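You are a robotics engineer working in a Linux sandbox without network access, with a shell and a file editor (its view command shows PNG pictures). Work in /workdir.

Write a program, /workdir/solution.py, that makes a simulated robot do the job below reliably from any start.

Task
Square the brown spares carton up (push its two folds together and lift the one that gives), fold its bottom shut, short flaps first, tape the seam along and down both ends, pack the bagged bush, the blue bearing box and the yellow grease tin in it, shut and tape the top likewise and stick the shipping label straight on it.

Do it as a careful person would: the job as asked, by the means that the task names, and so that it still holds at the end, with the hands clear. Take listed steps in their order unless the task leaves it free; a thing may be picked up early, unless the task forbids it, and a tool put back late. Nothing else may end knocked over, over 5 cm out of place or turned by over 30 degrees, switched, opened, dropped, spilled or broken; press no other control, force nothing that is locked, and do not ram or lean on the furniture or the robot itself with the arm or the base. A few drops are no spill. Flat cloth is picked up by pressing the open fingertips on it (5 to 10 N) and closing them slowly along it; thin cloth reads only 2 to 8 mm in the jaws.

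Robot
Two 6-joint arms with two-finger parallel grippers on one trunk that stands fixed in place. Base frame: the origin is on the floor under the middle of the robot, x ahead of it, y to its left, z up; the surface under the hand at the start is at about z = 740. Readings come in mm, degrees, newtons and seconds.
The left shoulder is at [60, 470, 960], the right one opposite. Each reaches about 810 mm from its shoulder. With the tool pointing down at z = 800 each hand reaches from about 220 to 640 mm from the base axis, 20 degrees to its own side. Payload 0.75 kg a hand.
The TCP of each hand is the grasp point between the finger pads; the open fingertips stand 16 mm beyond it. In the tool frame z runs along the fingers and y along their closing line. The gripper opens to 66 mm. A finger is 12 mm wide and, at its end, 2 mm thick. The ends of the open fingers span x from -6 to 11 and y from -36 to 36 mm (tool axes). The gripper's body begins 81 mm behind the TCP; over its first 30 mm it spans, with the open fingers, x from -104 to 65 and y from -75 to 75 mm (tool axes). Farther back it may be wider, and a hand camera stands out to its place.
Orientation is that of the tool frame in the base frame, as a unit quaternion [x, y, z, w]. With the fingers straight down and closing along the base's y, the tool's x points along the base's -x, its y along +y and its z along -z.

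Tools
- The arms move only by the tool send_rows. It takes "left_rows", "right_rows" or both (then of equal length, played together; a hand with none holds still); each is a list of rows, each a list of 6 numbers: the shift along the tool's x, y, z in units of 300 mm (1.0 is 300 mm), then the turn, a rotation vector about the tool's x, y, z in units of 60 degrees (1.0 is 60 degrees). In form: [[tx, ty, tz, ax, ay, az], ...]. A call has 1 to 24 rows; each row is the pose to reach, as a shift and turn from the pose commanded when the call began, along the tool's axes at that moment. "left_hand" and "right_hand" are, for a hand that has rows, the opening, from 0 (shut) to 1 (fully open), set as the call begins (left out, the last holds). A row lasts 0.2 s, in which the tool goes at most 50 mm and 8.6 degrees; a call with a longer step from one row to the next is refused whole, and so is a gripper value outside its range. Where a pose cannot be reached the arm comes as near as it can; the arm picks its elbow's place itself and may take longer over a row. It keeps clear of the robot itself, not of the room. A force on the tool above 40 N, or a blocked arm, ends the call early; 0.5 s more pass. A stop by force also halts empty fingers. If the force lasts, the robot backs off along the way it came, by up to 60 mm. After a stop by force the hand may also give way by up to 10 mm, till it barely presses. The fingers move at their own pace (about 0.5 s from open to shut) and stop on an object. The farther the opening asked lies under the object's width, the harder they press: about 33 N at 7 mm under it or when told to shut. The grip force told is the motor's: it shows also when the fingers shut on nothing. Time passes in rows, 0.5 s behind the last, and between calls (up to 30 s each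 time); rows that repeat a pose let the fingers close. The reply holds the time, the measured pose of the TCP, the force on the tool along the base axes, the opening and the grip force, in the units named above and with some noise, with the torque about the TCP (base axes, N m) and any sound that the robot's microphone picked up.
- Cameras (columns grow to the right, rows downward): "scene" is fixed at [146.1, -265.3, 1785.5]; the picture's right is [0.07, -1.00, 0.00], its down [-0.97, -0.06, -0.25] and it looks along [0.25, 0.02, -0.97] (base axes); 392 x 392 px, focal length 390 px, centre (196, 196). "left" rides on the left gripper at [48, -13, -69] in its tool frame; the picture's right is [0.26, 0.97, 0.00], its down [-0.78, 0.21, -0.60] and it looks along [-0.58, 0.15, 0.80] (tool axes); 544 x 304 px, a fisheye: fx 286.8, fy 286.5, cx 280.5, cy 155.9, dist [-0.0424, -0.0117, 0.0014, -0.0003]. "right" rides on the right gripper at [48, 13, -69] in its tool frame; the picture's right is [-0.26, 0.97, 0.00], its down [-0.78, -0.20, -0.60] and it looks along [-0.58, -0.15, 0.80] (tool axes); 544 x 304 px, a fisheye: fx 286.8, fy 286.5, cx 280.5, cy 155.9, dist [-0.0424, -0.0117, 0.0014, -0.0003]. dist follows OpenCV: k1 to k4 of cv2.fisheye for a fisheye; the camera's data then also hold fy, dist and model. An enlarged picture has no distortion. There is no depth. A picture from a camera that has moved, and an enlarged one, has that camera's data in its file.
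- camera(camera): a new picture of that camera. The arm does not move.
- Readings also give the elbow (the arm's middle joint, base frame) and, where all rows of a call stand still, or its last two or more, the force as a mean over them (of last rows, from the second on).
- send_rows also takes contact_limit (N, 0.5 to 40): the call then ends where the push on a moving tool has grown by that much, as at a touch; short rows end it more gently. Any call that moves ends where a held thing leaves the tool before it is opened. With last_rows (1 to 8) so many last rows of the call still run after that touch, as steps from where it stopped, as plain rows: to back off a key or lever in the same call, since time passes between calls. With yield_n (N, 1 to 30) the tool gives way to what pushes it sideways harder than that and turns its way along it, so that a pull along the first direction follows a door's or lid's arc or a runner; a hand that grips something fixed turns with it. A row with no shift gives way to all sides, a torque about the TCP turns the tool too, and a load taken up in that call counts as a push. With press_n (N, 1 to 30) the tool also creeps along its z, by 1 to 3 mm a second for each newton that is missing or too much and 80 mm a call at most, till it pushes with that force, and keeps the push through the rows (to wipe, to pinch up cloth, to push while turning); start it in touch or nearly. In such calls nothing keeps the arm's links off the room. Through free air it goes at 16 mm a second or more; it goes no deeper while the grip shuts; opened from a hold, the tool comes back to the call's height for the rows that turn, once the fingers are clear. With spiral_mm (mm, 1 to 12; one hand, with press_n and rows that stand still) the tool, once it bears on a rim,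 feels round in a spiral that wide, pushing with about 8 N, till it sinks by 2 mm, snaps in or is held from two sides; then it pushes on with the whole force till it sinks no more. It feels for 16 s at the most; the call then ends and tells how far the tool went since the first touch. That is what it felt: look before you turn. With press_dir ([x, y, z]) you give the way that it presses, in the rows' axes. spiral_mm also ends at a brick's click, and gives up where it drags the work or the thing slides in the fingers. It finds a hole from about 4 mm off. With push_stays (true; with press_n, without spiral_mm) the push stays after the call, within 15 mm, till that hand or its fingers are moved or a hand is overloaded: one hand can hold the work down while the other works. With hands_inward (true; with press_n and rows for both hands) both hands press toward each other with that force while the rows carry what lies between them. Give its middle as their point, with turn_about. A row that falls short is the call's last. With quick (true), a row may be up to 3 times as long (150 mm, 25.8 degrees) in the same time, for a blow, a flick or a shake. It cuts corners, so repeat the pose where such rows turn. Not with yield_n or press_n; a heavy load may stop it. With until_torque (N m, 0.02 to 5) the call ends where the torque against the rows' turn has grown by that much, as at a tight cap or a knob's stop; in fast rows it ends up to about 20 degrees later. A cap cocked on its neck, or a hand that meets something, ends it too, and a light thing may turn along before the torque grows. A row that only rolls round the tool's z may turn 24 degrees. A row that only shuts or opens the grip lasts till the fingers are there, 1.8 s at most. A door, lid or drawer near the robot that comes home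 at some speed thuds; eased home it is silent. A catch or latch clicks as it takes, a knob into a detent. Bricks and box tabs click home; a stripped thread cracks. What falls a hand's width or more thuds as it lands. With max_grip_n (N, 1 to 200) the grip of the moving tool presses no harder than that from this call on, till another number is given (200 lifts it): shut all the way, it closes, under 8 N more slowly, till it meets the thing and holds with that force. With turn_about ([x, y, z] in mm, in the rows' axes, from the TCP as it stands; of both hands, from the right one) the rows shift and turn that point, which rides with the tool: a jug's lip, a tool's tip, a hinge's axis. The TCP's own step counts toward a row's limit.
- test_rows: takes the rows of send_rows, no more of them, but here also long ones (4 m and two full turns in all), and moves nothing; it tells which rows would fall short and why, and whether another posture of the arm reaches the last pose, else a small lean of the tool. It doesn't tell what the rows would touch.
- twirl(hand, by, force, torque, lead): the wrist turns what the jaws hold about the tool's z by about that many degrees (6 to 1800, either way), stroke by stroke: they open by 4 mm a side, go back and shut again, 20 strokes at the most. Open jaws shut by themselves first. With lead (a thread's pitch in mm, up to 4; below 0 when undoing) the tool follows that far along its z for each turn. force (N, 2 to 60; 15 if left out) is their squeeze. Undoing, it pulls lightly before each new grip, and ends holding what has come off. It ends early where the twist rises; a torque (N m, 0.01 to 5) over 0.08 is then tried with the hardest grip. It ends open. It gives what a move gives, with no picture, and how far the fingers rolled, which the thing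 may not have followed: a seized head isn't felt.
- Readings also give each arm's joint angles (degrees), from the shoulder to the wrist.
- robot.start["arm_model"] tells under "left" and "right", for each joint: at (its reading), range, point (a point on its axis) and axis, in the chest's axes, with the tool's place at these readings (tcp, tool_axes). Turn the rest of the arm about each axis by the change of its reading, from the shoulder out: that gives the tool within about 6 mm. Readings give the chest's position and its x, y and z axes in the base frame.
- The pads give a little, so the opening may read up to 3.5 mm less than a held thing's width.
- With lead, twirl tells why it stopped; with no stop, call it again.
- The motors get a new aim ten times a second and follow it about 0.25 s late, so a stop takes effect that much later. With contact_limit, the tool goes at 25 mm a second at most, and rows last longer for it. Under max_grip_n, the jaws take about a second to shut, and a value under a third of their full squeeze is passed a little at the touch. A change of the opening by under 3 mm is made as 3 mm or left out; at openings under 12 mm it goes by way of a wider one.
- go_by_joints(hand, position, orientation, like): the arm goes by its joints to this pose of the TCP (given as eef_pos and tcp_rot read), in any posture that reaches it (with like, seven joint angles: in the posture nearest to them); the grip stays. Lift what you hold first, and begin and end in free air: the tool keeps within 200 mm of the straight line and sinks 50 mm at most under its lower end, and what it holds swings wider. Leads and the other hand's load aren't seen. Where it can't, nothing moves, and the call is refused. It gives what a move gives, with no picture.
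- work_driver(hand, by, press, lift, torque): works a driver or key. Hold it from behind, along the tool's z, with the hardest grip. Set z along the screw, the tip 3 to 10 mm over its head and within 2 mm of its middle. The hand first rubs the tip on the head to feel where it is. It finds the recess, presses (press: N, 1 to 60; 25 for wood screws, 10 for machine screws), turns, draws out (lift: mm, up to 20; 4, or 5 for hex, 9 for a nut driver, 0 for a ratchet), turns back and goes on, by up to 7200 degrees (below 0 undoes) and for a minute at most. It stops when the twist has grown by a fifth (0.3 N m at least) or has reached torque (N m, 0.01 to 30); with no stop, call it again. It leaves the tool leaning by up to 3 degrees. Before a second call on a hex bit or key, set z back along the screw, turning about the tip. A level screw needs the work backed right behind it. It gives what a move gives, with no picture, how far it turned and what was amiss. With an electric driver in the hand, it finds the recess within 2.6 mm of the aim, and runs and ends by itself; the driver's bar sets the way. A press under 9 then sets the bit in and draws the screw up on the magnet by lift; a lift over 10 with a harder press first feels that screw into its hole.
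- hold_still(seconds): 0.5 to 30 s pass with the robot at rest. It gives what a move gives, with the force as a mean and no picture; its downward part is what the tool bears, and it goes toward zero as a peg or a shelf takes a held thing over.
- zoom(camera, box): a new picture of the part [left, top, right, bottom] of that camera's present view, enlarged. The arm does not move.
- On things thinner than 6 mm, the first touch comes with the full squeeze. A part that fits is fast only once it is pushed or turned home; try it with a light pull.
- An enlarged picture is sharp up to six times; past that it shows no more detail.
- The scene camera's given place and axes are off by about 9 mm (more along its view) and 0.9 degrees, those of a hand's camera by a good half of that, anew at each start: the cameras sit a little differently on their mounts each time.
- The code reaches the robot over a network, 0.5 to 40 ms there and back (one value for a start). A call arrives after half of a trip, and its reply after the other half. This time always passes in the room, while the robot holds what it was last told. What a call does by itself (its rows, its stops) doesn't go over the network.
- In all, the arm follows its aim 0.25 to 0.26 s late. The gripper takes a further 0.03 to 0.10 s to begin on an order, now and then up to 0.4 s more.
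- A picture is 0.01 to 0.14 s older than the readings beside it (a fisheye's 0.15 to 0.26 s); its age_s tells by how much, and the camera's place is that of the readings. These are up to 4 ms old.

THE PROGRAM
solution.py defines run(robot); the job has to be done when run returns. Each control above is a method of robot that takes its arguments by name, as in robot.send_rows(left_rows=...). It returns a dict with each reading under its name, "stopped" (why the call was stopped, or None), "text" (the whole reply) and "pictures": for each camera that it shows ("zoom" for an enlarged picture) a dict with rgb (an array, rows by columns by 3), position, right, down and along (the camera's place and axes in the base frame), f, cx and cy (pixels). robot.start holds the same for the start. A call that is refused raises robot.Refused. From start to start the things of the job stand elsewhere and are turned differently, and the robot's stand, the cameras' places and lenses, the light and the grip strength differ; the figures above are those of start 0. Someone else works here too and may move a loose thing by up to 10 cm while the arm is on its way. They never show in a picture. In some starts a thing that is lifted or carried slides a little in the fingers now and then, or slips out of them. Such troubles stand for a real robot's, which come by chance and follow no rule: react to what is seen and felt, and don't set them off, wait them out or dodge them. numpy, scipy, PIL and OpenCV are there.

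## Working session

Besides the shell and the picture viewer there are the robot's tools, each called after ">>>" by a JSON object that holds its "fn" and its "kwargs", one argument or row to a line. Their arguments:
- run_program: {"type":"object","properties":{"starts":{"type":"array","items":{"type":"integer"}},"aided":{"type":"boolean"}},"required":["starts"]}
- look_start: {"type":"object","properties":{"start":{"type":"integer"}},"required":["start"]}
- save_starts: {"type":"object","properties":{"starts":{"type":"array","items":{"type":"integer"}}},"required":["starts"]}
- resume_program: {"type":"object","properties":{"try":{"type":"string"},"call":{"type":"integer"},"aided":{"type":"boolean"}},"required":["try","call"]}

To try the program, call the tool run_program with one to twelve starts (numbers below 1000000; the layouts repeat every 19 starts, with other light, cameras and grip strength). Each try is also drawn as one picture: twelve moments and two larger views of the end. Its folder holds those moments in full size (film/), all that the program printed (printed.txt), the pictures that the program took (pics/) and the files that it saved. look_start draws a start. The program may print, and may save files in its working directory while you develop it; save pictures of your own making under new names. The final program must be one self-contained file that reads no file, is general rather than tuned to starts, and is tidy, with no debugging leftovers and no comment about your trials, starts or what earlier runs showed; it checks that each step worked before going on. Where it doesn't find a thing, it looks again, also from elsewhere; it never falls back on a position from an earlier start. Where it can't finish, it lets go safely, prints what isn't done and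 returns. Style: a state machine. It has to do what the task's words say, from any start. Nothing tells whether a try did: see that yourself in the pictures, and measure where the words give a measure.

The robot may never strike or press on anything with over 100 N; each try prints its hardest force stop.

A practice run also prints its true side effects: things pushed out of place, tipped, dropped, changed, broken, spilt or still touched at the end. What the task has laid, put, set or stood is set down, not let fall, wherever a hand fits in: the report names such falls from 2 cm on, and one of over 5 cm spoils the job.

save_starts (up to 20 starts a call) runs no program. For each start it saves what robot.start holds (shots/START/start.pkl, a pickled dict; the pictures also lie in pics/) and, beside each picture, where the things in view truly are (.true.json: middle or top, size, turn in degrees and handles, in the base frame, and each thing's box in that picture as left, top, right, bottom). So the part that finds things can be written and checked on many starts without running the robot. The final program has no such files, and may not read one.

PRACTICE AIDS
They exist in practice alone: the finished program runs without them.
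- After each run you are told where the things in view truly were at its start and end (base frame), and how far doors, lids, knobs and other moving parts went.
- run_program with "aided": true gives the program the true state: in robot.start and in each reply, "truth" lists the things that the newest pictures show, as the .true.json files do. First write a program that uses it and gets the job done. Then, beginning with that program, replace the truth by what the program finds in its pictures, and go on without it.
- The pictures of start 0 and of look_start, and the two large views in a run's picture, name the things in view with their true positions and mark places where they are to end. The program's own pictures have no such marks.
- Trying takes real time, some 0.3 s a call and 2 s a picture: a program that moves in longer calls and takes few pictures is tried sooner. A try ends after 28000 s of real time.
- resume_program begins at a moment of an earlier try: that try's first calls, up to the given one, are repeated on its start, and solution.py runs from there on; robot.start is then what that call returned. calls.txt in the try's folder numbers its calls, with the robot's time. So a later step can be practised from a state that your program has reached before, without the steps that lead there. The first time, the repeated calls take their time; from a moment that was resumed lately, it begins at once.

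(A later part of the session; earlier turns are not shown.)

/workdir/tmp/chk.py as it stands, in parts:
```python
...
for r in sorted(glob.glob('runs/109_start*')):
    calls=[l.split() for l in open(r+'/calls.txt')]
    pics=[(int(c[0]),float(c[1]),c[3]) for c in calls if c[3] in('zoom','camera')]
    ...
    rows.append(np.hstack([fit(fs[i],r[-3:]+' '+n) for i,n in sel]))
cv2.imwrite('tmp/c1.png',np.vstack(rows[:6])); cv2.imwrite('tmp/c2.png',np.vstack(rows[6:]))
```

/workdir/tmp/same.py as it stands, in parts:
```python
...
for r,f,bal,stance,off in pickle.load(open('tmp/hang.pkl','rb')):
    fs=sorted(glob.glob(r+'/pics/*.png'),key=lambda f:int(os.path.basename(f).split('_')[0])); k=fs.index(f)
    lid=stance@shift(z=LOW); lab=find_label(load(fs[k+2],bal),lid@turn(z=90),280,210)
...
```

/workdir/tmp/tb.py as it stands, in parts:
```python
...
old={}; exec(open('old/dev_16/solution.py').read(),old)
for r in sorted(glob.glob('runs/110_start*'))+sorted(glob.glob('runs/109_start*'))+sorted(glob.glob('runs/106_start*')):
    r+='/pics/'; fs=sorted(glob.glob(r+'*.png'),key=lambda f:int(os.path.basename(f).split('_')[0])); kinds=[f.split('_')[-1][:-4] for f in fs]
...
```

```bash
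cd /workdir; cmp solution.py runs/111_start251/solution.py && echo same; cat > tmp/chk2.py <<'E'
import cv2,glob,numpy as np,os
rows=[]
def fit(f,tag,W=210,H=140):
    im=cv2.imread(f); s=min(W/im.shape[1],H/im.shape[0])
    im=cv2.resize(im,(int(im.shape[1]*s),int(im.shape[0]*s)),interpolation=cv2.INTER_AREA)
    o=np.zeros((H,W,3),np.uint8); o[:im.shape[0],:im.shape[1]]=im
    cv2.putText(o,tag,(3,13),0,0.45,(255,0,255),1); return o
for r in sorted(glob.glob('runs/110_start*'))+sorted(glob.glob('runs/111_start*')):
    if 'Done.' not in open(r+'/printed.txt').read(): continue
    calls=[l.split() for l in open(r+'/calls.txt')]
    pics=[(int(c[0]),float(c[1]),c[3]) for c in calls if c[3] in('zoom','camera')]
    fs=sorted(glob.glob(r+'/pics/*.png'),key=lambda f:int(os.path.basename(f).split('_')[0]))[3:]
    gs=[i for i in range(1,len(pics)) if pics[i][1]-pics[i-1][1]>70 and pics[i][2]=='zoom']
    try:
        cand=[i for i in range(gs[0]+5,gs[-1]) if pics[i][2]=='camera' and all(pics[i+j][2]=='zoom' for j in (1,2,3,4))]
        p=cand[-1]; b=max(g for g in gs if g<p); t=gs[-1]
        sel=[(b+1,'bottom'),(b+2,'end'),(b+3,'end'),(p+1,'packed'),(t+1,'top'),(t+2,'end'),(t+3,'end'),(len(pics)-1,'label')]
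        rows.append(np.hstack([fit(fs[i],r[-3:]+' '+n) for i,n in sel]))
    except Exception as e: print(r,e)
cv2.imwrite('tmp/c1.png',np.vstack(rows[:7])); cv2.imwrite('tmp/c2.png',np.vstack(rows[7:]))
E
python3 tmp/chk2.py
```

```text
same
```

View /workdir/tmp/c1.png

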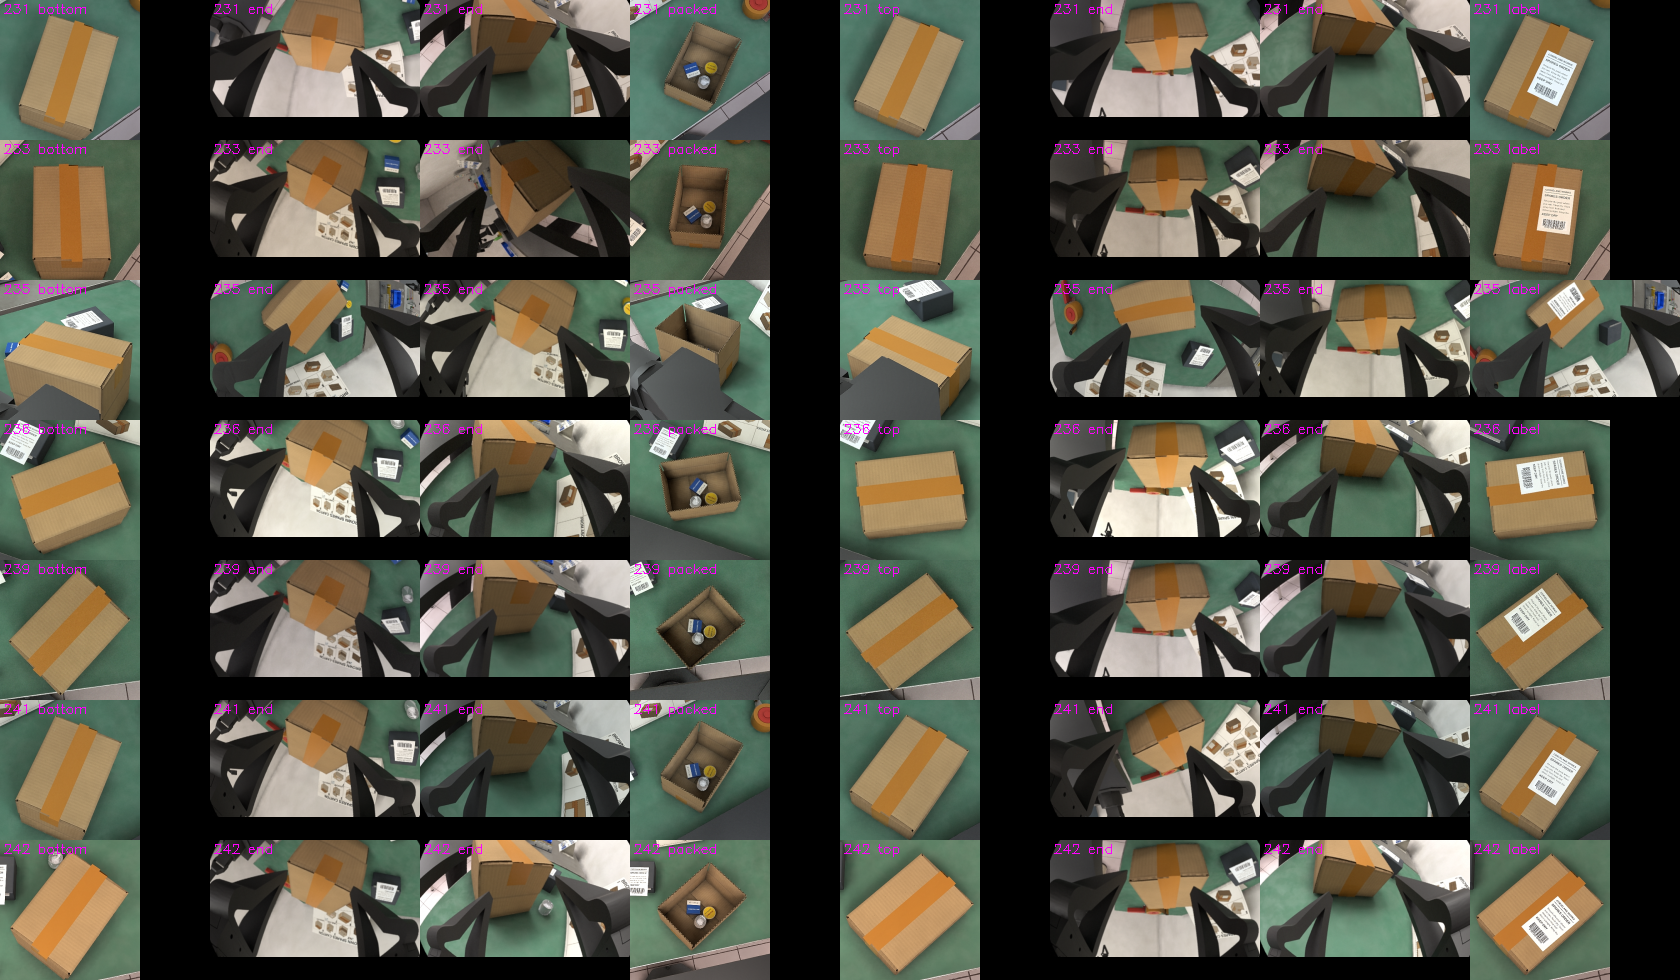

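View /workdir/tmp/c2.png

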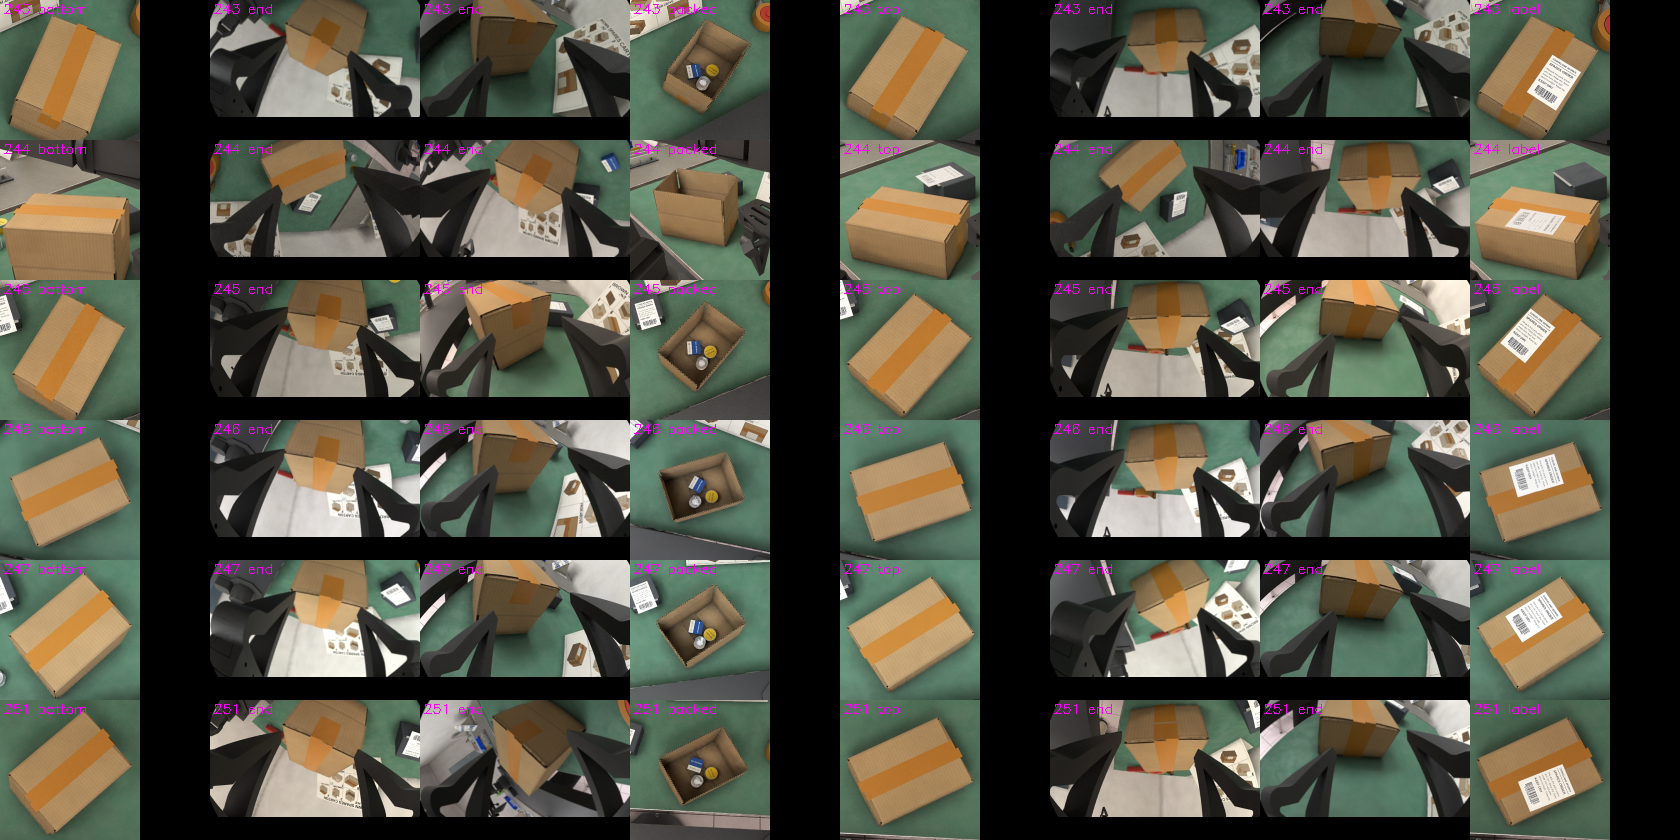

